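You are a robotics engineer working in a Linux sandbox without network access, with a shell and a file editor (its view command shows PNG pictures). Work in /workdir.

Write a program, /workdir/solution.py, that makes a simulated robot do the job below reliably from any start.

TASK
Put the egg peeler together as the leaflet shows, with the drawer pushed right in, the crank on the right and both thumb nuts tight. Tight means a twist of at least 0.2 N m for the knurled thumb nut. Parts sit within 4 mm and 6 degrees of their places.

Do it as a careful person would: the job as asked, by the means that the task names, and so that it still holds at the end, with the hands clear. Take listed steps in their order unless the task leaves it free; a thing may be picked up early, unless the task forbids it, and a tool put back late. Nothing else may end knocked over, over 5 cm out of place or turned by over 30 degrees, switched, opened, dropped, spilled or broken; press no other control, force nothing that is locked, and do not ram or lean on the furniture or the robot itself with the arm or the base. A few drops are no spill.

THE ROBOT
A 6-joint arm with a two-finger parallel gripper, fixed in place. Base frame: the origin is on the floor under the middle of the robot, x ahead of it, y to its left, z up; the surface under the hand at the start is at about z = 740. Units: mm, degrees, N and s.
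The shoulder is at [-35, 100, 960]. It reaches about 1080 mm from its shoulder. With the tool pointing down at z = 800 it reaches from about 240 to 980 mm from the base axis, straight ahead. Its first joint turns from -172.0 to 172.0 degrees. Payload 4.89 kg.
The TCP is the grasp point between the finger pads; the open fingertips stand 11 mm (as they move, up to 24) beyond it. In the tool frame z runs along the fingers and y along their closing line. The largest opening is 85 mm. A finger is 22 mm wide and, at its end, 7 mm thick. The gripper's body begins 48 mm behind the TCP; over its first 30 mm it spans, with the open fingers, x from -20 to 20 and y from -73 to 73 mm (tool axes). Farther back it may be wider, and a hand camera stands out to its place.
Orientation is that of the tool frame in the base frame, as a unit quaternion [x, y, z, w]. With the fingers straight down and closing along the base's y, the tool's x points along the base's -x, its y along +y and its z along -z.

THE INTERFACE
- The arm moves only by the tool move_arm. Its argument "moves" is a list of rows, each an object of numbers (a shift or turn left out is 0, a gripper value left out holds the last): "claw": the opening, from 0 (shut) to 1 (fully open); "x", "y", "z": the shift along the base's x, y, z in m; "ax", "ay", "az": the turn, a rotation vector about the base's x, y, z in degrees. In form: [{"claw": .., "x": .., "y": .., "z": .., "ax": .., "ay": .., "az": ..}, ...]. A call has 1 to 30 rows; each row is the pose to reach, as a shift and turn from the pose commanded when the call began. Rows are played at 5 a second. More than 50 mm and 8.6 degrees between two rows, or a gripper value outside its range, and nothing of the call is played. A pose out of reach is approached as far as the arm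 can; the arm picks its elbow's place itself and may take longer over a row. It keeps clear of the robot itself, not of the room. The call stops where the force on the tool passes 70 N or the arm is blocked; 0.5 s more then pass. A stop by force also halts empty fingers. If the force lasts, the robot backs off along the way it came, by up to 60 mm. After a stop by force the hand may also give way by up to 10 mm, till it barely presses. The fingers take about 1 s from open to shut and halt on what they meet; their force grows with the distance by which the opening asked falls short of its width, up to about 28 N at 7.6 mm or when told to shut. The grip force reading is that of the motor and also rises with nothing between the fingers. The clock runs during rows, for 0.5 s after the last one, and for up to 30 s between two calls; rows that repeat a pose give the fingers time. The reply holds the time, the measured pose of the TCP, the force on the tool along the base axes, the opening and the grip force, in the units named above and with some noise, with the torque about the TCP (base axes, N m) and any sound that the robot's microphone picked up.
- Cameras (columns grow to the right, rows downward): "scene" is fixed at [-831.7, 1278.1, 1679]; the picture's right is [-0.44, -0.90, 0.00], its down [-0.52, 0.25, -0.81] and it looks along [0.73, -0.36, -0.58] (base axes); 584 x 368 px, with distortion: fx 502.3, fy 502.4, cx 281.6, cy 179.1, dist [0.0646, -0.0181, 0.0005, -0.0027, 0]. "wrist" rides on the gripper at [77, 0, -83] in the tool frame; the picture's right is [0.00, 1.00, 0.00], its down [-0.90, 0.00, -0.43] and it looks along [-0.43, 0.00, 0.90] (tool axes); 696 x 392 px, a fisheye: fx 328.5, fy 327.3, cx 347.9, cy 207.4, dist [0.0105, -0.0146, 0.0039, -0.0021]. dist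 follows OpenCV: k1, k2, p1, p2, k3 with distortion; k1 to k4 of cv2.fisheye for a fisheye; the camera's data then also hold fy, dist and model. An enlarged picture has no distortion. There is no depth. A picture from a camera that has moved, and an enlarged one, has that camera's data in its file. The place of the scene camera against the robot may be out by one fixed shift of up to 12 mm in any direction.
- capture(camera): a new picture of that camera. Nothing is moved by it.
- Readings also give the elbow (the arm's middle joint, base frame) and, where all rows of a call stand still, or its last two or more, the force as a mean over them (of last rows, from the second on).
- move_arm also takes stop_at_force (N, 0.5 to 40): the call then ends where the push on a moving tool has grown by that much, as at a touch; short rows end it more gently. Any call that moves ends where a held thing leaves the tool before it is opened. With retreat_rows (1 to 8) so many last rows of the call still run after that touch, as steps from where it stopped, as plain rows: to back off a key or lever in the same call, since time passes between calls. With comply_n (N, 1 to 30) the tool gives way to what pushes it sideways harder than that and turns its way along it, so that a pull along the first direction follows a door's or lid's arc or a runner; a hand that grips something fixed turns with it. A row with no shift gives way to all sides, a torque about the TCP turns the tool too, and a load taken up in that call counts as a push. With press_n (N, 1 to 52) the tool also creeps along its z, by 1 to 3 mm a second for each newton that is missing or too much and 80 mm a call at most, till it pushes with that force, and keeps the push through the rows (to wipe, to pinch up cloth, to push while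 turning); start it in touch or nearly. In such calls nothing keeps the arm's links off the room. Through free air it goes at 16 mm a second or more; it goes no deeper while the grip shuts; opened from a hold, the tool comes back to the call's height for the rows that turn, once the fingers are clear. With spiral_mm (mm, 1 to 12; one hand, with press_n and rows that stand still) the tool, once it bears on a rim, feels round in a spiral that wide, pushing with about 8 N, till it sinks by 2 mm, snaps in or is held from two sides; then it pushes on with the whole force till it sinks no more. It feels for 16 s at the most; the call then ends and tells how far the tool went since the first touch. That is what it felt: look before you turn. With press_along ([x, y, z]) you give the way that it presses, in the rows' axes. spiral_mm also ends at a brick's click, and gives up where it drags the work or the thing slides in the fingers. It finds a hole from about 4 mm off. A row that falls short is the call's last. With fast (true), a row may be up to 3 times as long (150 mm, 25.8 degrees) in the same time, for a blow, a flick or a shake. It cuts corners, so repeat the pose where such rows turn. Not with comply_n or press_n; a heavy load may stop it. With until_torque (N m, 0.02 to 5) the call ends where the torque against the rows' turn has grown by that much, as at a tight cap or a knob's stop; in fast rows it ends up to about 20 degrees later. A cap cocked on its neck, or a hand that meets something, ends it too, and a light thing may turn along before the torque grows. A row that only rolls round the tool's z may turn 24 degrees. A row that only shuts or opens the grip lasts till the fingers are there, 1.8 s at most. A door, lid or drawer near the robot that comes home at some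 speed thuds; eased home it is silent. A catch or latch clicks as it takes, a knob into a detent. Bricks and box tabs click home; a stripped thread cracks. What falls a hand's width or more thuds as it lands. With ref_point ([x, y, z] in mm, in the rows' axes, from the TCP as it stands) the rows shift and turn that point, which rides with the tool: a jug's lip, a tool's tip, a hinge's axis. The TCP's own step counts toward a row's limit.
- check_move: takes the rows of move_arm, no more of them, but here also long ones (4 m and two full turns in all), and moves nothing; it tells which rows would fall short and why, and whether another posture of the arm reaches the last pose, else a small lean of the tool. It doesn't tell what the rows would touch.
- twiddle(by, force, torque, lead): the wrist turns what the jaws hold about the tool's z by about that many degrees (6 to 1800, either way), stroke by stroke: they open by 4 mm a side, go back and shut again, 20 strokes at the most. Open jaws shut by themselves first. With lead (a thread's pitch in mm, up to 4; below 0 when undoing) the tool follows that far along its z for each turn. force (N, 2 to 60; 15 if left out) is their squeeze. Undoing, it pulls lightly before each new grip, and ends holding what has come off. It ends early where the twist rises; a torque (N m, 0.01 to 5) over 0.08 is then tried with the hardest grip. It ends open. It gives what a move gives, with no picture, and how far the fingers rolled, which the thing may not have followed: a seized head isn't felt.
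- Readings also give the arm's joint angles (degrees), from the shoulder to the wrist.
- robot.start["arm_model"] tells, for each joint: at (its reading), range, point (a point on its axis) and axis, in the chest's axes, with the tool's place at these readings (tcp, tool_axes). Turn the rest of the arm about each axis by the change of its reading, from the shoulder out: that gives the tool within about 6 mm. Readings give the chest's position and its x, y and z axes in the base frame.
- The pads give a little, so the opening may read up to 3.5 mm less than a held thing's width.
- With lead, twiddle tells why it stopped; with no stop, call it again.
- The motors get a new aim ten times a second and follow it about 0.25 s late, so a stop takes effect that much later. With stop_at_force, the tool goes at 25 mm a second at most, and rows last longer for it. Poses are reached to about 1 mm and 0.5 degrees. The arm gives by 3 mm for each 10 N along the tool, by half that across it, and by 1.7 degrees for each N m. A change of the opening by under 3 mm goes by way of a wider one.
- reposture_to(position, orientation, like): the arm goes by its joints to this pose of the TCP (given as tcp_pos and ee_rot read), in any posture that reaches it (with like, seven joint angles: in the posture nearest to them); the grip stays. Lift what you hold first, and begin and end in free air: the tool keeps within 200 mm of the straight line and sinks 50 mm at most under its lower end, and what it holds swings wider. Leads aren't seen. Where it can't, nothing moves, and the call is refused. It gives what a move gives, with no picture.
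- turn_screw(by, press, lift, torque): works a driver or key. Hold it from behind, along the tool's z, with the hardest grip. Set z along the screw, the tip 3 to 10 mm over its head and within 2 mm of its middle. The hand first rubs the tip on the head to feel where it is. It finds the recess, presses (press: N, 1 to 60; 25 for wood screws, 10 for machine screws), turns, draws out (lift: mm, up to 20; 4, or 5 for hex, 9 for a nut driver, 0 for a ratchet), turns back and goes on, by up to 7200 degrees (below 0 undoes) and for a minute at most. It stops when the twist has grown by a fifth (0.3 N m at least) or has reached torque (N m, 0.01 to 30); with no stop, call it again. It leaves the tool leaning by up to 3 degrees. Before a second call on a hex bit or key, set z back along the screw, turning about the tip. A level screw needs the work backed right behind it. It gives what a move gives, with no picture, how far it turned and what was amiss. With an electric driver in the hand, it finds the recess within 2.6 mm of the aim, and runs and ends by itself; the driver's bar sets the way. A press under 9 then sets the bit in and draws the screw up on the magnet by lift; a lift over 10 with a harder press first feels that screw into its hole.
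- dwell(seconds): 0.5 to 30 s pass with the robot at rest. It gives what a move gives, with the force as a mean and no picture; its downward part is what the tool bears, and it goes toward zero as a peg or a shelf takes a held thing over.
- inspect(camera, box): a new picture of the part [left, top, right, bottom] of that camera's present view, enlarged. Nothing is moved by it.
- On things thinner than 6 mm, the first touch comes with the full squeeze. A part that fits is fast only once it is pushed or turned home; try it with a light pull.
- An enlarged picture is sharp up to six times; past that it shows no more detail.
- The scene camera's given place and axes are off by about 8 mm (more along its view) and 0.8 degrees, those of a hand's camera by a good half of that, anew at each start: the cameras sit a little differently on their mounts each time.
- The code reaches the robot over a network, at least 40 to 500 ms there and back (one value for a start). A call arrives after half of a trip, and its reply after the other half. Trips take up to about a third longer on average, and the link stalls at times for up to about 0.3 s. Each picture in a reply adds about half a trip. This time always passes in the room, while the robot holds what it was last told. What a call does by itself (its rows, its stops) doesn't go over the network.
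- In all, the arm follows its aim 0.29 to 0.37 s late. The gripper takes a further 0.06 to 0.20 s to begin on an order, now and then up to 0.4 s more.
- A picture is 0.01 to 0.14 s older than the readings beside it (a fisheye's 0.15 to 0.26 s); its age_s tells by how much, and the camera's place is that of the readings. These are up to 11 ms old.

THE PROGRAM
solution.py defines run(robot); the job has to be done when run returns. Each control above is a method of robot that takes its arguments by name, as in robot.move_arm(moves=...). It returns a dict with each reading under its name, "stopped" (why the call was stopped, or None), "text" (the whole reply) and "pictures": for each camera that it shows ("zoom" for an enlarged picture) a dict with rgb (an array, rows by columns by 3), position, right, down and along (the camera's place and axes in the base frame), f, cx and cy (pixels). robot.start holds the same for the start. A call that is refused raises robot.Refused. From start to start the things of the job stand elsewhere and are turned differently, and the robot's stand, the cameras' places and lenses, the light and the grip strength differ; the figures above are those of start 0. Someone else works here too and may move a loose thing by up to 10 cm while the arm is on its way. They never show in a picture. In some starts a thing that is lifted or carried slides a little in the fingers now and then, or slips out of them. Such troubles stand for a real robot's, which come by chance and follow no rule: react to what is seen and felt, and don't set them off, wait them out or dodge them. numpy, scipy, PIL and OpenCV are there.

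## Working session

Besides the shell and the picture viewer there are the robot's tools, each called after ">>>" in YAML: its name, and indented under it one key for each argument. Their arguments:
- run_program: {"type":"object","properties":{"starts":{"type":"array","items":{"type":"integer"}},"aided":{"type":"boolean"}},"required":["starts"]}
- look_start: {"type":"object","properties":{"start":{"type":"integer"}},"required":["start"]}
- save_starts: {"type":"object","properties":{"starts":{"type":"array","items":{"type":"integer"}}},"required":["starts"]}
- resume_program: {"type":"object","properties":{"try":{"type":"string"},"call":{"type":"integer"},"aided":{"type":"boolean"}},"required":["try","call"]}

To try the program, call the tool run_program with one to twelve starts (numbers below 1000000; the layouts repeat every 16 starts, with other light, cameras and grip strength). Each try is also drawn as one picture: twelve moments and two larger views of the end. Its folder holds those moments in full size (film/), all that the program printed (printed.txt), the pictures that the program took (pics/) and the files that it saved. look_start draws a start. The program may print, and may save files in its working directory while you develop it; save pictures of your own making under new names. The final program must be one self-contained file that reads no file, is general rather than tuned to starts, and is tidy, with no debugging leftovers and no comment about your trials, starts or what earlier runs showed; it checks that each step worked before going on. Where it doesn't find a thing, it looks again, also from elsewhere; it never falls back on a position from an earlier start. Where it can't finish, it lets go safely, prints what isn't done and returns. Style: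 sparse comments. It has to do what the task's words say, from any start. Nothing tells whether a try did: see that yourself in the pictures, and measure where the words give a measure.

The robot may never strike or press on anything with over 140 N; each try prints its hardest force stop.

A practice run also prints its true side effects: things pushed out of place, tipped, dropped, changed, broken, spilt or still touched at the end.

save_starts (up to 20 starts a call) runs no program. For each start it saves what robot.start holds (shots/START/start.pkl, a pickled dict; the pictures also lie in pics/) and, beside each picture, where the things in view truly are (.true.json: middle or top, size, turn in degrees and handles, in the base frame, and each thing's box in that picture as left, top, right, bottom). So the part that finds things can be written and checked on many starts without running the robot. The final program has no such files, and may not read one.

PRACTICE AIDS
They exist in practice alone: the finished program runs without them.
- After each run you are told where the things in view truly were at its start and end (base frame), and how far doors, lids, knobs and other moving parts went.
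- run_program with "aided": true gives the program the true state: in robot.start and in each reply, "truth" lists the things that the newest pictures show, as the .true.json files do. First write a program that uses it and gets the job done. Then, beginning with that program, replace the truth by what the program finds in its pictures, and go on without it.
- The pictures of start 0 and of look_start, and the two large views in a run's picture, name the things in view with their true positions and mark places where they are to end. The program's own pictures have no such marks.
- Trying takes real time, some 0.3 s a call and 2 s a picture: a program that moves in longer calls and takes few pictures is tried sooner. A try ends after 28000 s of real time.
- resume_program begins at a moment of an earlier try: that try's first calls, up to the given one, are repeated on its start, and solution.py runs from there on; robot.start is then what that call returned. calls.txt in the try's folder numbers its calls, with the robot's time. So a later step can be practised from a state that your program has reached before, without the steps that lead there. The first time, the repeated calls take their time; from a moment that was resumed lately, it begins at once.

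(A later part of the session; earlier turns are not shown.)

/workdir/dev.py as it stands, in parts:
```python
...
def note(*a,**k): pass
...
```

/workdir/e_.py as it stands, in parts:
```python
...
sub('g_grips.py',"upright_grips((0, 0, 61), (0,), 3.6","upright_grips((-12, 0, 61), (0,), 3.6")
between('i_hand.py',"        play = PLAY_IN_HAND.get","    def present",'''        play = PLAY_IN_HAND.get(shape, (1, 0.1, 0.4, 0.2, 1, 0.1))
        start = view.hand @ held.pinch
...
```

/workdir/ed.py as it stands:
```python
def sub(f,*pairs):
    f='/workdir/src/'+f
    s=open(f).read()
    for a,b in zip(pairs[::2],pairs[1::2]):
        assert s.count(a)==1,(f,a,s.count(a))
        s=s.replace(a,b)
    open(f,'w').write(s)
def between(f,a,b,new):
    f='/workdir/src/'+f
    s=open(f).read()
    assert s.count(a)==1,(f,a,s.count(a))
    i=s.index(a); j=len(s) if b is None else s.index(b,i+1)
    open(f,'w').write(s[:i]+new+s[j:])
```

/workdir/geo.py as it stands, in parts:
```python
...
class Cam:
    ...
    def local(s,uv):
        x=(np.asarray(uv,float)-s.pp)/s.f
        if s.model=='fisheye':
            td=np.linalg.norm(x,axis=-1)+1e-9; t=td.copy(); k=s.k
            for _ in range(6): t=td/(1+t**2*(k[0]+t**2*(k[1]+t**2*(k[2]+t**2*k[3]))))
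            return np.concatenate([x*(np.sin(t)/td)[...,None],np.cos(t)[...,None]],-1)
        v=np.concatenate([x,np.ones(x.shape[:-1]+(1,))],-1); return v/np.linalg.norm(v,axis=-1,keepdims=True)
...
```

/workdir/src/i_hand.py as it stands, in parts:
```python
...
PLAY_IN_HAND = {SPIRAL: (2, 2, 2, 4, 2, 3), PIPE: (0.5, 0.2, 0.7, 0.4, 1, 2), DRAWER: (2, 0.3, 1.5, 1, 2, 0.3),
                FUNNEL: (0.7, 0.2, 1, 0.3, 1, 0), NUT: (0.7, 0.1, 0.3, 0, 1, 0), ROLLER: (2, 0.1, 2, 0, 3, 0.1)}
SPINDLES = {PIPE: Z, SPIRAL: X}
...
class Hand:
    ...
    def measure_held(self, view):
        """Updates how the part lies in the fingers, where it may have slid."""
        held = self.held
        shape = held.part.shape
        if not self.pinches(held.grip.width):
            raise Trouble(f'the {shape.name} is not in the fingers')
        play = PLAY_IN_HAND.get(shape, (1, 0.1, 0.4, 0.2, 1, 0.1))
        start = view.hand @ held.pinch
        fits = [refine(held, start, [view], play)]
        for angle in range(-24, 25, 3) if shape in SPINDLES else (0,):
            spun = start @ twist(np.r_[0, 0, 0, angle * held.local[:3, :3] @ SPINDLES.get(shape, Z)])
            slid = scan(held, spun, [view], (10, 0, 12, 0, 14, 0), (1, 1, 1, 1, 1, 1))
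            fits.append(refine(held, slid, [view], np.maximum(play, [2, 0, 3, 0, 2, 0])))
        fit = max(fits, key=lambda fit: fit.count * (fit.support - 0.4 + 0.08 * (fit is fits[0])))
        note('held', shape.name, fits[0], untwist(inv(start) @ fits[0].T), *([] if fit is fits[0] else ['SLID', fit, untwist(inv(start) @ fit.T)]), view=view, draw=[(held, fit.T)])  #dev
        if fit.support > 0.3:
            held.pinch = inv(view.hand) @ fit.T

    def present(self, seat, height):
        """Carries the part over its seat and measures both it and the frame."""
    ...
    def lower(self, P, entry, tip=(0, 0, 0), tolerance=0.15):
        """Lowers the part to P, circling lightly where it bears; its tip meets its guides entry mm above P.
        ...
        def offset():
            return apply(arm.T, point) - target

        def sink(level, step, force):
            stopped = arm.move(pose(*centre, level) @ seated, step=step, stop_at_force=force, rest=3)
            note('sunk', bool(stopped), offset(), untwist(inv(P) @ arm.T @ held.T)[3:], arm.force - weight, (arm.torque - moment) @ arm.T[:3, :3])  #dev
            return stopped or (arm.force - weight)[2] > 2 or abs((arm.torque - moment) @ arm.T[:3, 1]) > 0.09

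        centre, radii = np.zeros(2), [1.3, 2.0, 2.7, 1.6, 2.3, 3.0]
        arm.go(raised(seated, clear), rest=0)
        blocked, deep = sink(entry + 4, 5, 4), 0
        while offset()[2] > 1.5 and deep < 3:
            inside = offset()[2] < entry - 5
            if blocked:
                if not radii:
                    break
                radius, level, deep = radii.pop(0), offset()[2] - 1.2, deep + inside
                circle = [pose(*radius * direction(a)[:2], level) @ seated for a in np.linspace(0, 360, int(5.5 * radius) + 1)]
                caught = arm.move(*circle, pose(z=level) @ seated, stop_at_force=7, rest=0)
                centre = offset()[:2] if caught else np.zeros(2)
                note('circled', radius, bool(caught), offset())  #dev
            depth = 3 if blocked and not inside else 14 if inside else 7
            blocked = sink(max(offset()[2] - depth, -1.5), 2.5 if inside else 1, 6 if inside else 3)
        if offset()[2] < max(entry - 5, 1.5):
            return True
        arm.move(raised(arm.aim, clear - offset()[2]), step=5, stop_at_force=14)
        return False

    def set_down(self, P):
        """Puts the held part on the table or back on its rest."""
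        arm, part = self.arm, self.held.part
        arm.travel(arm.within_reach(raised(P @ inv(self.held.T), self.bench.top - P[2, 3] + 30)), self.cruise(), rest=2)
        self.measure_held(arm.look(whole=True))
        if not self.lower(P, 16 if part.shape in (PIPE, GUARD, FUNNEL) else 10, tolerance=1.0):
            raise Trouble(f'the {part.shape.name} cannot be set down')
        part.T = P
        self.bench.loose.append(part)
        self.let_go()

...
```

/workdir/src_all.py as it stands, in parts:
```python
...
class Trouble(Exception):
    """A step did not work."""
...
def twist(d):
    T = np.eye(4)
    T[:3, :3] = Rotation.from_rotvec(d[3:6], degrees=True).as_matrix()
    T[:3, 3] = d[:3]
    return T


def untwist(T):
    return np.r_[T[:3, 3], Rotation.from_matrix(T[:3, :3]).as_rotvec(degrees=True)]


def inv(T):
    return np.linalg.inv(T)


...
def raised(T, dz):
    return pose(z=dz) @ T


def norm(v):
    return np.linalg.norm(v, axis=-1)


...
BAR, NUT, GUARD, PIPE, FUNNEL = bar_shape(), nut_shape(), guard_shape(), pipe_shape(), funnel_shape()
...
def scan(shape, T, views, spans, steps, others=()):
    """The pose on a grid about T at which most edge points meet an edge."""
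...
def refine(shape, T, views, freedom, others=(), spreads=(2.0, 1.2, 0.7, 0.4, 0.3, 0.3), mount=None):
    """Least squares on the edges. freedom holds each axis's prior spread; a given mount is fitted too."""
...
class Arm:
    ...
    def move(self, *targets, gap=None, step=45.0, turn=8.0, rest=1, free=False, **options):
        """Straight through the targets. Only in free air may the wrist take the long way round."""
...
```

```bash
cd /workdir; cat src/j_job.py; cat x/devlog.py; cat dev.py; cat mk.sh; cat ed.py
```

```text
# ---------------------------------------------------------------- the leaflet's steps

BAR_TOP, NUT_LOOSE, FUNNEL_SEAT = WALL_TOP + 16, STUD_TOP - 8.8, WALL_TOP + 73.5
DRAWER_HOME, TIGHT = pose(0, 0.2, FLOOR), 0.3


class Job:
    def __init__(self, robot):
        self.arm = Arm(robot)
        self.bench = Bench(self.arm)
        self.hand = Hand(self.bench)

    def put_aside(self, part, frames, limit=12.0):
        """Moves a part to a free place; returns whether there is one."""
        transfer = Transfer(self.bench, part, self.bench.free_places(part, frames), 40)
        note('aside', part.shape.name, transfer.cost)  #dev
        if transfer.cost > limit:
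            return False
        self.hand.pick(transfer)
        self.hand.set_down(transfer.target)
        return True

    def turn_frame(self, path):
        """Turns the frame along the start of the path, with the open fingers astride a panel like a spanner."""
        arm, bench, sense = self.arm, self.bench, path[0][0]
        frames = [bench.F] + [F for _, F in itertools.takewhile(lambda step: step[0] == sense, path[:10])]
        points, options = bench.obstacles(FRAME), []
        for side, yaw in itertools.product((-1, 1), (90, -90)):
            slack, tight = (tool((0, side * 63, 90), yaw - sense * angle) for angle in (30, 14))
            first, room, count = arm.unwound(frames[0] @ slack)[3], 25.0, 0
            for F in frames:
                poses = F @ slack, F @ tight, raised(F @ slack, 60)
                room = min(room, clearance(F @ slack, MAX_GAP, points, bench.table))
                if room < 2 or not all(arm.reaches(T) and abs(arm.unwound(T)[3] - first) < 150 for T in poses):
                    break
                count += 1
                options.append((count + 0.1 * room + 0.5 * (side * yaw > 0), count, slack, tight))
        options = [option for option in options if option[1] > 1]
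        if not options:
            raise Trouble('the frame cannot be turned')
        _, count, slack, tight = max(options, key=lambda option: option[0])
        note('turn', sense, count - 1, len(path), tool_angles(slack), slack[:3, 3])  #dev
        arm.travel(raised(bench.F @ slack, 60), self.hand.cruise(), gap=MAX_GAP)
        if arm.move(bench.F @ slack, step=5, stop_at_force=6):
            raise Trouble('the fingers met the frame')
        arm.go(*(F @ tight for F in frames[:count]), step=8, turn=2.5)
        end = frames[count - 1]
        arm.go(end @ slack, turn=4)
        arm.go(raised(end @ slack, 60), step=15)
        if not bench.follow_frame(end):
            raise Trouble('the frame is not where it was turned to')

    def make_room(self):
        for _ in range(16):
            plan = FramePlan(self.bench)
            note('plan', plan.cost, [int(s) for s, _ in plan.path], [p.shape.name for p in plan.aside])  #dev
            if plan.aside and not plan.aside[0].stubborn:
                if not self.put_aside(plan.aside[0], [self.bench.F, *(F for _, F in plan.path)]):
                    plan.aside[0].stubborn = 30.0
            elif plan.path:
                self.turn_frame(plan.path)
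            else:
                return

    def take(self, shape, seats, lift, grips=None):
        """Picks up the handiest part of that shape; seats are (pose in the frame, cost). Returns the seat."""
        bench = self.bench
        if not bench.of(shape):
            raise Trouble(f'no {shape.name} is to be seen')
        targets = [(bench.F @ seat, cost) for seat, cost in seats]
        transfer = min((Transfer(bench, part, targets, lift, grips) for part in bench.of(shape)), key=lambda t: t.cost)
        if transfer.cost > 4 and shape in MOVING_COST and self.put_aside(transfer.part, [bench.F], min(transfer.cost - 2.5, 12)):
            transfer = Transfer(bench, transfer.part, targets, lift, grips)
        if transfer.cost == np.inf:
            raise Trouble(f'the {shape.name} is out of reach')
        note('take', shape.name, transfer.cost, tool_angles(transfer.source @ transfer.grip.T), tool_angles(transfer.target @ transfer.grip.T))  #dev
        self.hand.pick(transfer)
        return inv(bench.F) @ transfer.target

    def insert(self, seat, entry, tip=(0, 0, 0), tolerance=0.15):
        for _ in range(3):
            self.hand.present(seat, entry + 70)
            if self.hand.lower(self.bench.F @ seat, entry, tip, tolerance):
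                return
        raise Trouble(f'the {self.hand.held.part.shape.name} does not go in')

    def book(self, shape, seat):
        if not self.hand.confirm(shape, seat):
            raise Trouble(f'the {shape.name} does not sit in its place')
        self.bench.fitted.append((shape, seat))
        self.bench.missing.remove(shape)

    def put(self, seat, entry, tip=(0, 0, 0), tolerance=0.15, home=None):
        shape = self.hand.held.part.shape
        self.insert(seat, entry, tip, tolerance)
        self.hand.let_go()
        self.book(shape, seat if home is None else home)

    def drawer(self):
        self.make_room()
        arm, bench, hand = self.arm, self.bench, self.hand
        seat = self.take(DRAWER, [(pose(0, -130, FLOOR + 3), 0)], 60)

        def at(y, z):
            return bench.F @ pose(0, y, FLOOR + z) @ inv(hand.held.T)
        points, gap = bench.obstacles(), hand.held.grip.width + RELEASE_PLAY
        for height in (3.3, 4.5, 2.2):
            hand.present(seat, 110)
            y = next((y for y in range(-40, -90, -2) if clearance(at(y, 0), gap, points, 0) > 4), -62)
            arm.go(arm.within_reach(at(-134, 110)), at(-134, 60), rest=0)
            stopped = arm.move(at(-134, height), step=5, stop_at_force=5) or arm.move(at(y, height), step=4, stop_at_force=5)
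            note('drawer in', y, bool(stopped), untwist(inv(bench.F) @ arm.T @ hand.held.T), arm.force)  #dev
            if (inv(bench.F) @ arm.T @ hand.held.T)[1, 3] > y - 12:
                break
            arm.go(raised(at(-134, 0), arm.aim[2, 3] - at(0, 0)[2, 3]), step=10)
        else:
            raise Trouble('the shell drawer does not go in')
        arm.move(raised(arm.aim, -height - 1), step=1, stop_at_force=2)
        hand.held = None
        arm.grip(gap)
        arm.move(raised(arm.aim, 30), step=10, stop_at_force=6)
        arm.go(bench.F @ pose(0, -25) @ inv(bench.F) @ raised(arm.aim, 20))
        self.push_drawer(y - 12)

    def push_drawer(self, y):
        arm = self.arm

        def pusher(y, z=0):
            return self.bench.F @ tool((0, y - 92, 8 + z), 90, 10) @ pose(z=-tip_length(0))
        arm.travel(pusher(y - 12, 60), self.hand.cruise(), gap=0)
        if arm.move(pusher(y - 12), step=5, stop_at_force=5):
            raise Trouble('the fingers met something before the drawer')
        for force in (5, 7, 9):
            if (inv(pusher(0)) @ arm.T)[0, 3] > 6:
                arm.move(pusher(-5), step=4, stop_at_force=force + 1, rest=0)
            arm.move(pusher(4), step=0.8, stop_at_force=force)
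            note('drawer pushed', untwist(inv(pusher(0)) @ arm.T), arm.force)  #dev
            if (inv(pusher(0)) @ arm.T)[0, 3] < 1.5:
                break
        arm.go(self.bench.F @ pose(0, -15) @ inv(self.bench.F) @ arm.aim, step=15)
        arm.go(arm.within_reach(self.bench.F @ pose(0, -15, 70) @ inv(self.bench.F) @ arm.aim), step=15)
        self.book(DRAWER, DRAWER_HOME)

    def roller(self, y):
        home = pose(0, y, ROLLER_SLOT + 3.8)
        seats = [(raised(home, dz) @ flip, 0.05 * dz) for dz in (0, 14, 17, 20, 23) for flip in FLIPS]
        seat = self.take(ROLLER, seats, 70)
        self.put(seat, WALL_TOP + 3.8 - seat[2, 3], home=home)

    def spiral(self):
        seats = [(pose(0, SPIRAL_Y, SPIRAL_SLOT + 3.5, roll=roll), 0) for roll in range(-30, 211, 10)]
        self.put(self.take(SPIRAL, seats, 50), WALL_TOP - SPIRAL_SLOT, home=pose(0, SPIRAL_Y, SPIRAL_SLOT + 3.5, roll=90))

    def bar(self, x):
        seat = self.take(BAR, [(pose(x, 0, WALL_TOP, yaw), 0) for yaw in (90, -90)], 50)
        self.put(seat, STUD_TOP - WALL_TOP, apply(inv(seat), (x, -POST_Y, WALL_TOP)), 0.2)

    def nut(self, x):
        arm, bench, grip = self.arm, self.bench, GRIPS[NUT][0]
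        seat = self.take(NUT, [(pose(x, -POST_Y, NUT_LOOSE) @ turn, 0) for turn in ALL_ROUND], 30, [grip])
        self.insert(seat, STUD_TOP - NUT_LOOSE, tolerance=1.0)
        self.hand.held = None
        arm.grip(grip.width + RELEASE_PLAY)
        level = NUT_LOOSE
        for _ in range(6):
            arm.go(bench.F @ pose(z=level - NUT_LOOSE) @ seat @ grip.T, gap=grip.width + RELEASE_PLAY, free=True)
            reply = arm.call('twiddle', by=1800, torque=TIGHT, lead=1.0, force=20)
            arm.lose_aim()
            note('twiddle', untwist(inv(bench.F @ seat) @ arm.T @ inv(grip.T))[:3], lean(arm.T), reply['text'].split('chest axes')[1][50:])  #dev
            if reply['stopped']:
                break
            level = max(BAR_TOP, level - reply['fingers rolled'] / 400)
        arm.grip(grip.width + 2 * RELEASE_PLAY)
        arm.go(arm.within_reach(raised(arm.aim, 50)), step=20)
        if 'torque asked for' not in (reply['stopped'] or ''):
            raise Trouble(f'the thumb nut is not tight: {reply["stopped"]}')
        self.book(NUT, pose(x, -POST_Y, BAR_TOP))

    def guard(self):
        seat = self.take(GUARD, [(pose(0, GUARD_Y, GUARD_SEAT) @ flip, 0) for flip in FLIPS], 80)
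        self.put(seat, WALL_TOP - GUARD_SEAT)

    def pipe(self):
        seat = self.take(PIPE, [(pose(z=WALL_TOP) @ flip, 0) for flip in FLIPS], 50)
        self.put(seat, BAR_TOP - WALL_TOP, tolerance=0.12)

    def funnel(self):
        seat = self.take(FUNNEL, [(pose(z=FUNNEL_SEAT) @ turn, 0) for turn in ALL_ROUND], 35)
        self.put(seat, WALL_TOP + 89 - FUNNEL_SEAT, tolerance=1.0)

    def withdraw(self):
        """Puts back what is held and takes the empty hand up."""
        arm, hand = self.arm, self.hand
        arm.lose_aim()
        if hand.held and hand.pinches(hand.held.grip.width):
            hand.set_down(hand.held.part.T)
        elif hand.held is None and arm.reading['finger_force'] > 5 and arm.gap > 1.5:
            arm.grip(arm.gap + RELEASE_PLAY)
        hand.held = None
        arm.move(arm.within_reach(arm.aim @ pose(z=-70)), step=15, stop_at_force=15)

    def steps(self):
        return [('drawer', DRAWER, self.drawer, ()),
                ('front roller', ROLLER, self.roller, (-ROLLER_Y,)), ('back roller', ROLLER, self.roller, (ROLLER_Y,)),
                ('feed spiral', SPIRAL, self.spiral, ()),
                ('left bar', BAR, self.bar, (-POST_X,)), ('right bar', BAR, self.bar, (POST_X,)),
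                ('left nut', NUT, self.nut, (-POST_X,)), ('right nut', NUT, self.nut, (POST_X,)),
                ('splash guard', GUARD, self.guard, ()), ('spray pipe', PIPE, self.pipe, ()),
                ('funnel', FUNNEL, self.funnel, ())]

    def persist(self, name, shape, step, arguments):
        for attempt in range(4):
            try:
                if attempt:
                    self.withdraw()
                if attempt or not self.bench.calibrated:
                    self.bench.survey({shape} if self.bench.calibrated else set(self.bench.missing))
                note('STEP', name)  #dev
                step(*arguments)
                return True
            except Trouble as trouble:
                note('TROUBLE', trouble)  #dev
                print(f'{name}: {trouble}')
                if 'is to be seen' in str(trouble):  #dev
                    break  #dev
        return False


def run(robot):
    job = Job(robot)
    steps = job.steps()
    while steps and job.persist(*steps[0]):
        steps.pop(0)
    try:
        job.withdraw()
    except Trouble as trouble:
        print(trouble)
    print('Not done: ' + ', '.join(step[0] for step in steps) if steps else 'The egg peeler is put together.')


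# ---- development log
import pickle, time, traceback
np.set_printoptions(precision=2, suppress=True, linewidth=200)
_log, _state = [], dict(calls=0, t=0, truth={})
_file = open('log.txt', 'w')


def _fmt(a):
    if isinstance(a, Fit):
        return f'<{a.support:.2f} n{a.count}>'
    if isinstance(a, float):
        return f'{a:.2f}'
    return str(a).replace('\n', ' | ')


def note(*a, view=None, draw=(), others=()):
    tag = ''
    if view is not None:
        k = len(_log)
        tag = f' #{k}'
        def plain(items):
            return [(s.part.shape.name, T @ s.local) if isinstance(s, Held) else (s.name, T) for s, T in items]
        _log.append(dict(name=a[0], jpg=cv2.imencode('.jpg', view.rgb, [1, 96])[1], draw=plain(draw), others=plain(others),
                         view={n: v for n, v in vars(view).items() if n not in ('rgb', 'tones')}, truth=dict(_state['truth'])))
    _file.write(f"{_state['calls']:4d} {_state['t']:6.1f} " + ' '.join(map(_fmt, a)) + tag + '\n')
    _file.flush()


class _Spy:
    def __init__(s, robot):
        s.robot, s.Refused, s.start = robot, robot.Refused, robot.start

    def __getattr__(s, n):
        def f(**k):
            r = getattr(s.robot, n)(**k)
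            _state['calls'] += 1
            _state['t'] = r.get('t', _state['t'])
            if 'truth' in r and n in ('capture', 'inspect'):
                _state['truth'] = {(t['name'], i): t for i, t in enumerate(r['truth'])}
            for key in r:
                if 'sound' in key or 'heard' in key:
                    note('SOUND', r[key])
            if r.get('stopped') and 'as much as was asked' not in r['stopped']:
                note('STOPPED', r['stopped'])
            return r
        return f


_run = run


def run(robot):
    try:
        _run(_Spy(robot))
    except Exception:
        note('CRASH', traceback.format_exc())
        print(traceback.format_exc()[-300:])
    pickle.dump(_log, open('log.pkl', 'wb'))
import glob,pickle,sys,json,time
src=''.join(open(f).read() for f in sorted(glob.glob('/workdir/src/[a-z]_*.py')))
exec(compile(src,'/workdir/src_all.py','exec'),globals())
open('/workdir/src_all.py','w').write(src)
from lg import load,mont
def xview(l,mount=np.eye(4)):
    r=l[2]; H=np.eye(4); H[:3,:3]=Rotation.from_quat(r['ee_rot']).as_matrix(); H[:3,3]=r['tcp_pos']
    return View(l[1],H,r['finger_gap'],mount)
def draw(view,items,others=(),scale=1,im=None):
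    im=cv2.resize(view.rgb,None,fx=scale,fy=scale,interpolation=cv2.INTER_CUBIC) if im is None else im
    for shape,T in items:
        p=Probes(shape,T,view,2,others)
        if not p.count: continue
        off,good=p.offsets(np.maximum(.4*p.scale,.7))
        for uv,o,g,s in zip(p.uv,off,good,p.scale):
            c=(0,255,0) if g>.4 and abs(o)<max(.6*s,1) else (255,0,0)
            cv2.circle(im,tuple(int(round(x*16)) for x in (uv+.5)*scale-.5),16,c,-1,cv2.LINE_AA,4)
    return im
np.set_printoptions(precision=2,suppress=True,linewidth=170)
def note(*a,**k): pass
SH={s.name:s for s in (FRAME,*KINDS)}
def lview(e):
    v=View.__new__(View); v.__dict__.update(e['view']); v.rgb=cv2.imdecode(e['jpg'],1); v.tones=np.log(cv2.GaussianBlur(v.rgb.astype(np.float32),(0,0),0.9)+25); return v
def items(l): return [(SH[n],T) for n,T in l]
def show(run,ks,out='v/a.png',cols=3,scale=1,marks=True):
    L=load(glob.glob('runs/'+run)[-1])
    mont([draw(lview(L[k]),items(L[k]['draw']) if marks else [],items(L[k]['others'])) for k in ks],out,cols,scale)
KEY={'shell drawer':'drawer','rubber roller':'rubber roller','feed spiral':'spiral','bearing bar':'bar','thumb nut':'nut','splash guard':'guard','spray pipe':'pipe','water funnel':'water funnel','frame':'frame'}
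def truth_of(e,i=0):
    n,T=e['draw'][i]
    c=[t for t in e['truth'].values() if KEY[n] in t['name']]
    return min(c,key=lambda t:norm(t['centre']-T[:3,3])) if c else None
MID={'shell drawer':(0,-11,17),'rubber roller':(0,0,0),'feed spiral':(25,-19.5,0),'bearing bar':(0,0,8),'thumb nut':(0,0,7.5),'splash guard':(0,0,37.5),'spray pipe':(0,0,44.5),'water funnel':(0,0,33),'frame':(0,0,77.5)}
cd /workdir; cat src/[a-z]_*.py x/devlog.py > solution.py; python -m py_compile solution.py
def sub(f,*pairs):
    f='/workdir/src/'+f
    s=open(f).read()
    for a,b in zip(pairs[::2],pairs[1::2]):
        assert s.count(a)==1,(f,a,s.count(a))
        s=s.replace(a,b)
    open(f,'w').write(s)
def between(f,a,b,new):
    f='/workdir/src/'+f
    s=open(f).read()
    assert s.count(a)==1,(f,a,s.count(a))
    i=s.index(a); j=len(s) if b is None else s.index(b,i+1)
    open(f,'w').write(s[:i]+new+s[j:])
```

```bash
cd /workdir; cat t14.py; cat x/drops.py; ls; ls v | head -50
```

```text
import pickle,numpy as np
R=pickle.load(open('v/held_r.pkl','rb'))
names=sorted({r[0] for r in R})
def ev(tag,rule):
    print(tag)
    for n in names:
        o=[]
        for sl in (0,1):
            x=np.array([r[4][rule(r[4])][:2] for r in R if r[0]==n and (r[3]>0)==sl])
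            o.append(f'xy>1.2: {(x[:,0]>1.2).mean():.2f} xy>3: {(x[:,0]>3).mean():.2f} z>4: {(x[:,1]>4).mean():.2f}')
        print(f'  {n:14}',' || '.join(o))
first=np.array([1,0,0])
ev('support',lambda a:np.argmax(a[:,3]*(a[:,2]-.4+.08*first)))
ev('sharp+pen',lambda a:np.argmax(a[:,4]+.04*first-.008*a[:,5]))
ev('sharp+pen cnt',lambda a:np.argmax((a[:,4]+.04*first-.008*a[:,5])*np.minimum(1,a[:,3]/a[0,3])**.5))
ev('f2',lambda a:2)


def run(robot):
    spy = _Spy(robot)
    out = dict(drops=[], close=[])
    def pack(v):
        return dict(jpg=cv2.imencode('.jpg', v.rgb, [1, 96])[1], view={n: x for n, x in vars(v).items() if n not in ('rgb', 'tones')}, truth=list(_state['truth'].values()))
    try:
        job = Job(spy)
        arm, bench, hand = job.arm, job.bench, job.hand
        bench.survey(set(bench.missing))
        out['before'] = [(s.name, T) for s, T in bench.loose]
        rng = np.random.default_rng(int(abs(bench.F[0, 3]) * 1000))
        order = [FUNNEL, NUT, NUT, BAR, BAR, GUARD, PIPE, SPIRAL, ROLLER, ROLLER]
        away = rng.random() < 0.6
        for shape in order:
            try:
                if not bench.of(shape) or shape is PIPE and not away:
                    continue
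                part = bench.of(shape)[0]
                t = Transfer(bench, part, [(part.T, 0)], 40)
                if t.cost > 10:
                    continue
                hand.pick(t)
                if shape is GUARD and away:
                    P = bench.free_places(part, [bench.F])[0][0]
                    arm.travel(arm.within_reach(raised(P @ inv(hand.held.T), 60)), hand.cruise())
                    step = np.zeros(3)
                else:
                    h = rng.uniform(0, 1.3) * (hand.cruise() - arm.aim[2, 3])
                    step = np.array([0, 0, 25.0])
                    if h > hand.cruise() - arm.aim[2, 3]:
                        h = hand.cruise() - arm.aim[2, 3]
                        step = 20 * unit((bench.F - arm.aim)[:3, 3] * [1, 1, 0])
                    arm.go(arm.within_reach(raised(arm.aim, max(h - 40, 1))), rest=0)
                where = arm.aim @ hand.held.T
                hand.held = None
                arm.play([pose(*(k * step)) @ arm.aim for k in (1, 2, 3, 3)], t.grip.width + 8)
            except Trouble as e:
                note('TROUBLE', e)
                hand.held = None
                arm.lose_aim()
                if part in bench.loose:
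                    bench.loose.remove(part)
                    arm.move(raised(arm.aim, 60))
                    continue
            out['drops'].append((shape.name, where))
            note('dropped', shape.name, where[:3, 3])
        out['tour'] = [pack(v) for v in bench.tour()]
        for name, where in out['drops']:
            centre, views = np.r_[where[:2, 3], bench.table + 15], []
            for turn, pitch in ((-80, -5), (0, -25), (80, -5)):
                T = arm.viewpoint(centre, 280, arm.outward(centre) + turn, pitch, bench.top + 40)
                if T is not None:
                    arm.travel(T, bench.top + 60, gap=6, rest=2)
                    views.append(pack(arm.look(whole=True)))
            out['close'].append(views)
        out.update(F=bench.F, shoulder=arm.shoulder, middle=bench.middle, start={k: v for k, v in robot.start.items() if k != 'truth'}, mount=arm.mount)
    except Exception:
        note('CRASH', traceback.format_exc())
        print(traceback.format_exc()[-300:])
    pickle.dump(out, open('drops.pkl', 'wb'))
__pycache__
cal.pkl
dev.py
dim2.py
dim3.py
dimfit.py
e1.py
e2.py
e3.py
e4.py
e_.py
ed.py
frame6.npy
geo.py
he6.npy
lay.py
lg.py
m.py
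mfit.py
mk.sh
mount6.npy
pics
runs
s_.py
shots
solution.py
src
src_015
src_all.py
start0
t1.py
t10.py
t11.py
t12.py
t13.py
t14.py
t2.py
t3.py
t4.py
t5.py
t6.py
t7.py
t8.py
t9.py
v
x
xlib.py
a.png
b.png
c.png
held.pkl
held_r.pkl
sv32.pkl
sv33.pkl
sv34.pkl
sv35.pkl
sv36.pkl
sv37.pkl
sv40.pkl
sv42.pkl
sv43.pkl
sv45.pkl
sv46.pkl
sv47.pkl
```

```bash
cd /workdir; cat > e5.py <<'EOF'
from ed import *
between('i_hand.py', "        play = PLAY_IN_HAND.get(shape", "        note('held'", '''        play = PLAY_IN_HAND.get(shape, (1, 0.1, 0.4, 0.2, 1, 0.1))
        slide = np.array([1, 0, 0, 0, 0, 0] if shape is GUARD else [1, 0, 1, 0, 1, 0])
        start = view.hand @ held.pinch
        fits = [refine(held, start, [view], play)]
        for angle in range(-24, 25, 3) if shape in SPINDLES else (0,):
            spun = start @ twist(np.r_[0, 0, 0, angle * held.local[:3, :3] @ SPINDLES.get(shape, Z)])
            slid = scan(held, spun, [view], slide * [10, 0, 12, 0, 14, 0], [1] * 6)
            fits.append(refine(held, slid, [view], np.maximum(play, 2.5 * slide)))

        def merit(fit):
            return fit.count * (fit.support - 0.4 + 0.07 * (fit is fits[0]) - 0.005 * norm(untwist(inv(start) @ fit.T)))
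        fit = max(fits, key=merit)
''')
sub('i_hand.py', '''        blocked, deep = sink(entry + 4, 5, 4), 0
        while offset()[2] > 1.5 and deep < 3:
            inside = offset()[2] < entry - 5
            if blocked:
                if not radii:
                    break
                radius, level, deep = radii.pop(0), offset()[2] - 1.2, deep + inside
''', '''        blocked, deep, rim = sink(entry + 4, 5, 4), 0, -np.inf
        while offset()[2] > 1.5 and deep < 3:
            inside = offset()[2] < entry - 5
            rim = max(rim, offset()[2]) if blocked and not inside else -np.inf
            if blocked:
                if not radii:
                    break
                radius, level, deep = radii.pop(0), max(offset()[2] - 1.2, rim - 3), deep + inside
''', "blocked = sink(max(offset()[2] - depth, -1.5),", "blocked = sink(max(offset()[2] - depth, rim - 5.5, -1.5),",
'''        if not self.lower(P, 16 if part.shape in (PIPE, GUARD, FUNNEL) else 10, tolerance=1.0):
            raise Trouble(f'the {part.shape.name} cannot be set down')
''', '''        if not self.lower(P, 16 if part.shape in (PIPE, GUARD, FUNNEL) else 10, tolerance=0.4):
            arm.move(raised(P @ inv(self.held.T), -2), step=2, stop_at_force=3)
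            P = arm.T @ self.held.T
''', '"""Puts the held part on the table or back on its rest."""', '"""Puts the held part on the table or back on its rest; failing that, on what it meets there."""')
EOF
python e5.py; sh mk.sh; cat lg.py; sed -n 1,80p runs/015_start64/log.txt | cut -c1-200
```

```text
import pickle,sys,numpy as np
from PIL import Image
def load(run): return pickle.load(open(f'{run}/log.pkl','rb'))
def mont(ims,out,cols=3,scale=1):
    ims=[Image.fromarray(np.ascontiguousarray(i)) for i in ims]
    w=max(i.width for i in ims);h=max(i.height for i in ims)
    rows=(len(ims)+cols-1)//cols
    M=Image.new('RGB',(w*cols,h*rows))
    for k,i in enumerate(ims): M.paste(i,((k%cols)*w,(k//cols)*h))
    if scale!=1: M=M.resize((int(M.width*scale),int(M.height*scale)),Image.LANCZOS)
    M.save(out)
  31   58.2 calibrate <0.76 n9472>
  31   58.2 loose [('water funnel', [578.5, 618.6, 739.3, -0.0]), ('shell drawer', [160.6, 634.6, 739.3, -70.7]), ('rubber roller', [17.4, 776.6, 760.6, 47.5]), ('rubber roller', [-30.5, 820.4, 760.6,
  31   58.2 STEP drawer
  31   58.2 plan 2.68 [1, 1, 1, 1, 1, 1, 1, 1, 1, 1, 1, 1, 1, 1, 1] []
  31   58.2 turn 1 10 15 [-120.   -0.    0.] [ 0. 63. 90.]
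  43  121.6 follow <0.84 n2701> [-3.36  2.09 -0.   -0.    0.   -0.14]
  43  121.6 plan 1.74 [1, 1, 1, 1, 1, 1] []
  43  121.6 turn 1 6 6 [-120.   -0.    0.] [  0. -63.  90.]
  55  157.1 follow <0.85 n2534> [-1.11  2.67 -0.   -0.    0.    0.04]
  55  157.1 plan 0.07 [] []
  55  157.1 take shell drawer 0.17 [109.33   0.05  -0.05] [128.2   0.    0. ]
  57  161.1 spot shell drawer <0.86 n277> [ 0.04 -0.69 -0.   -0.    0.   -0.34] #0
  59  166.3 descend None [ 0.04 -0.97 -0.68  0.07 -0.18  0.02] [-0.1 -0.1  1.1]
  60  168.1 grip 25.00 24.50 20.70 [-0.07  0.06 -0.01]
  61  170.7 lifted 25.00 [-0.06  0.21 -1.13] [-0.02  0.09  0.03]
  63  173.7 held shell drawer <0.72 n147> [ 0.1  -0.18  0.06 -0.02  0.29 -0.09] <0.73 n148> [-0.01 -0.19  0.66 -0.08  1.38 -0.02] #1
  63  173.7 frame <0.71 n104> [ 0.02  0.13 -0.   -0.    0.   -0.12] #2
  66  183.6 drawer in -62 False [  0.07 -61.69  11.29   0.09   0.26  -0.07] [ 0.1 -0.6 -1.8]
  74  207.1 drawer pushed [-0.29 -0.41  0.67  0.24 -0.12  0.11] [ 0.  -1.1 -1. ]
  80  215.5 confirm shell drawer <0.54 n368> [-0.42 -0.83  1.1  -0.08 -0.03 -0.07] 1.61 #3
  80  215.5   second #4
  80  215.5 STEP front roller
  80  215.5 take rubber roller 0.16 [47.54  0.01 -0.  ] [128.2   0.    0. ]
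  82  219.1 spot rubber roller <0.91 n211> [-0.51  0.74  0.   -0.   -0.   -0.32] #5
  84  224.1 descend None [-0.07 -0.65  1.06  0.14 -0.31 -0.06] [-0.2  1.  -0.4]
  85  225.9 grip 29.10 29.60 20.80 [-0.46  0.24  0.04]
  86  228.5 lifted 29.10 [ 0.13  0.12 -2.17] [0.01 0.04 0.03]
  88  233.3 held rubber roller <0.97 n127> [ 0.02  0.07  2.05  0.   -0.32  0.01] <0.97 n127> [ 0.07  0.08  2.49  0.   -0.05  0.01] #6
  88  233.3 frame <0.89 n358> [ 0.16  0.15  0.    0.   -0.    0.02] #7
  91  239.1 sunk False [ 0.2   0.59 47.95] [ 0.05 -0.11  0.09] [-0.06 -0.75 -0.15] [-0.04 -0.02  0.02]
  92  242.0 sunk False [ 0.    0.69 40.75] [ 0.05 -0.11  0.09] [-0.3  -0.49  0.06] [-0.03  0.03 -0.02]
  93  243.7 sunk True [ 0.8  -0.11 38.35] [ 0.05 -0.11  0.09] [-0.3 -0.8  0.3] [-0.06 -0.01  0.01]
  94  246.3 circled 1.30 False [ 0.03  0.25 37.05]
  95  248.9 sunk False [ 0.83 -0.25 22.15] [-0.16 -0.21  0.09] [-0.86 -0.53 -0.5 ] [-0.03 -0.01  0.03]
  96  251.5 sunk False [0.43 0.25 8.55] [-0.16 -0.21  0.09] [-0.17 -0.54 -0.16] [-0.02 -0.01  0.01]
  97  253.4 sunk True [-0.47  0.45  1.35] [-0.16 -0.21  0.09] [-2.84 -0.95  5.49] [-0.05 -0.02  0.03]
 103  263.0 confirm rubber roller <0.95 n384> [-0.84 -0.31  0.38 -0.    0.16  0.04] 1.16 #8
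 103  263.0   second #9
 103  263.0 STEP back roller
 103  263.0 take rubber roller 1.83 [47.33  0.02  0.  ] [128.2   0.    0. ]
 105  267.1 spot rubber roller <0.91 n211> [-0.15 -0.44  0.    0.    0.   -0.1 ] #10
 107  272.0 descend None [-0.55  0.7  -0.34  0.18 -0.4  -0.16] [ 1.  -1.  -0.1]
 108  273.8 grip 29.10 29.60 20.90 [-0.09 -0.05  0.18]
 109  276.5 lifted 29.10 [ 0.22 -0.1  -1.88] [ 0.   -0.02 -0.01]
 111  281.5 held rubber roller <0.83 n131> [ 0.12 -0.    0.22 -0.    0.11 -0.02] <0.83 n131> [ 0.1   0.    0.16  0.    0.09 -0.02] #11
 111  281.5 frame <0.85 n362> [-0.03 -0.07 -0.    0.    0.    0.05] #12
 114  287.2 sunk False [-2.93 -0.93 24.08] [-0.06 -0.16  0.12] [0.22 0.41 0.03] [0.04 0.02 0.04]
 115  290.3 sunk False [-0.34  0.49 17.48] [0.05 0.41 0.12] [ 0.19 -0.07  0.15] [0.03 0.02 0.05]
 116  293.1 sunk False [-0.04  0.59 11.18] [0.05 0.41 0.12] [ 0.01 -0.16 -0.02] [0.   0.03 0.01]
 117  295.5 sunk False [-0.04  0.69 -1.72] [0.05 0.41 0.12] [-0.1   0.05  0.29] [-0.01  0.03  0.04]
 123  304.9 confirm rubber roller <0.79 n411> [-0.77 -0.42  0.57  0.    0.13  0.03] 1.23 #13
 123  304.9   second #14
 123  304.9 STEP feed spiral
 123  304.9 take feed spiral 1.42 [43.66  0.02 15.  ] [-51.8  -0.   -3. ]
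 125  310.0 spot feed spiral <0.56 n430> [-0.99  0.68  0.    0.35  0.   -0.01] #15
 127  315.2 descend None [-0.19 -1.11  0.5  -0.05  0.14  0.21] [0.9 0.3 0.2]
 128  317.1 grip 29.70 29.60 21.30 [0.22 0.04 0.02]
 129  319.7 lifted 29.70 [ 0.2  -0.31 -1.75] [ 0.   -0.01 -0.01]
 131  326.3 held feed spiral <0.66 n348> [ 0.28  0.03 -0.69 -0.09 -0.05 -0.28] <0.69 n348> [ 0.21 -0.03 -0.52 -0.07 -0.3  -0.31] #16
 131  326.3 frame <0.81 n610> [ 0.3  -0.03  0.   -0.    0.    0.03] #17
 134  332.1 sunk False [-0.37 -0.1  20.72] [ 0.02 -0.14 -0.04] [ 0.16 -0.07  0.77] [-0.01 -0.    0.04]
 135  335.1 sunk False [ 0.03 -0.2  14.12] [ 0.02 -0.14 -0.04] [-0.29 -0.24  0.62] [-0.03  0.05 -0.  ]
 136  337.9 sunk False [-0.17 -0.2   7.52] [ 0.02 -0.14 -0.04] [0.13 0.26 0.75] [-0.01  0.01  0.01]
 137  339.8 sunk True [-0.02  0.17  2.23] [ 0.02  0.11 -0.01] [-1.25 -1.79  6.71] [-0.01 -0.12 -0.01]
 138  342.4 circled 1.30 False [ 0.45 -0.36  2.14]
 139  344.2 sunk False [ 0.35 -0.36  2.14] [ 0.12 -0.09 -0.04] [-0.02 -0.67  8.59] [ 0.02 -0.06 -0.01]
 140  346.9 circled 2.00 True [-0.47 -0.14  2.18]
 141  348.2 sunk True [-0.34 -0.32  2.18] [ 0.58 -0.04  0.23] [0.9 0.8 4.1] [-0.01  0.01  0.01]
 142  349.8 circled 2.70 True [0.41 1.06 2.3 ]
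 143  351.0 sunk True [0.46 0.98 2.28] [ 0.58 -0.04  0.23] [-0.9  0.3  1.9] [ 0.04  0.06 -0.  ]
 149  360.8 confirm feed spiral <0.47 n763> [ 0.38  0.78 -0.05 -4.98 -0.05 -0.65] 2.16 #18
 149  360.8   second #19
 149  360.8 STEP left bar
 149  360.8 take bearing bar 0.92 [40.39  8.    0.02] [38.2  8.   0. ]
 151  364.5 spot bearing bar <0.96 n225> [ 0.62  0.66  0.   -0.   -0.   -0.22] #20
 153  369.7 descend None [-0.97 -0.42 -0.03 -0.6  -0.03 -0.35] [ 0.6 -0.1 -0.3]
 154  371.5 grip 18.20 18 20.70 [-0.25  0.07  0.13]
 155  374.1 lifted 18.20 [ 0.28 -0.01 -0.65] [ 0.01  0.02 -0.01]
 157  377.8 held bearing bar <0.97 n165> [ 0.13  0.05 -0.09  0.07 -0.12  0.07] <0.97 n166> [ 0.23  0.04 -0.29  0.06 -0.02  0.06] #21
 157  377.8 frame <0.77 n807> [ 0.05  0.19 -0.   -0.    0.    0.02] #22
```

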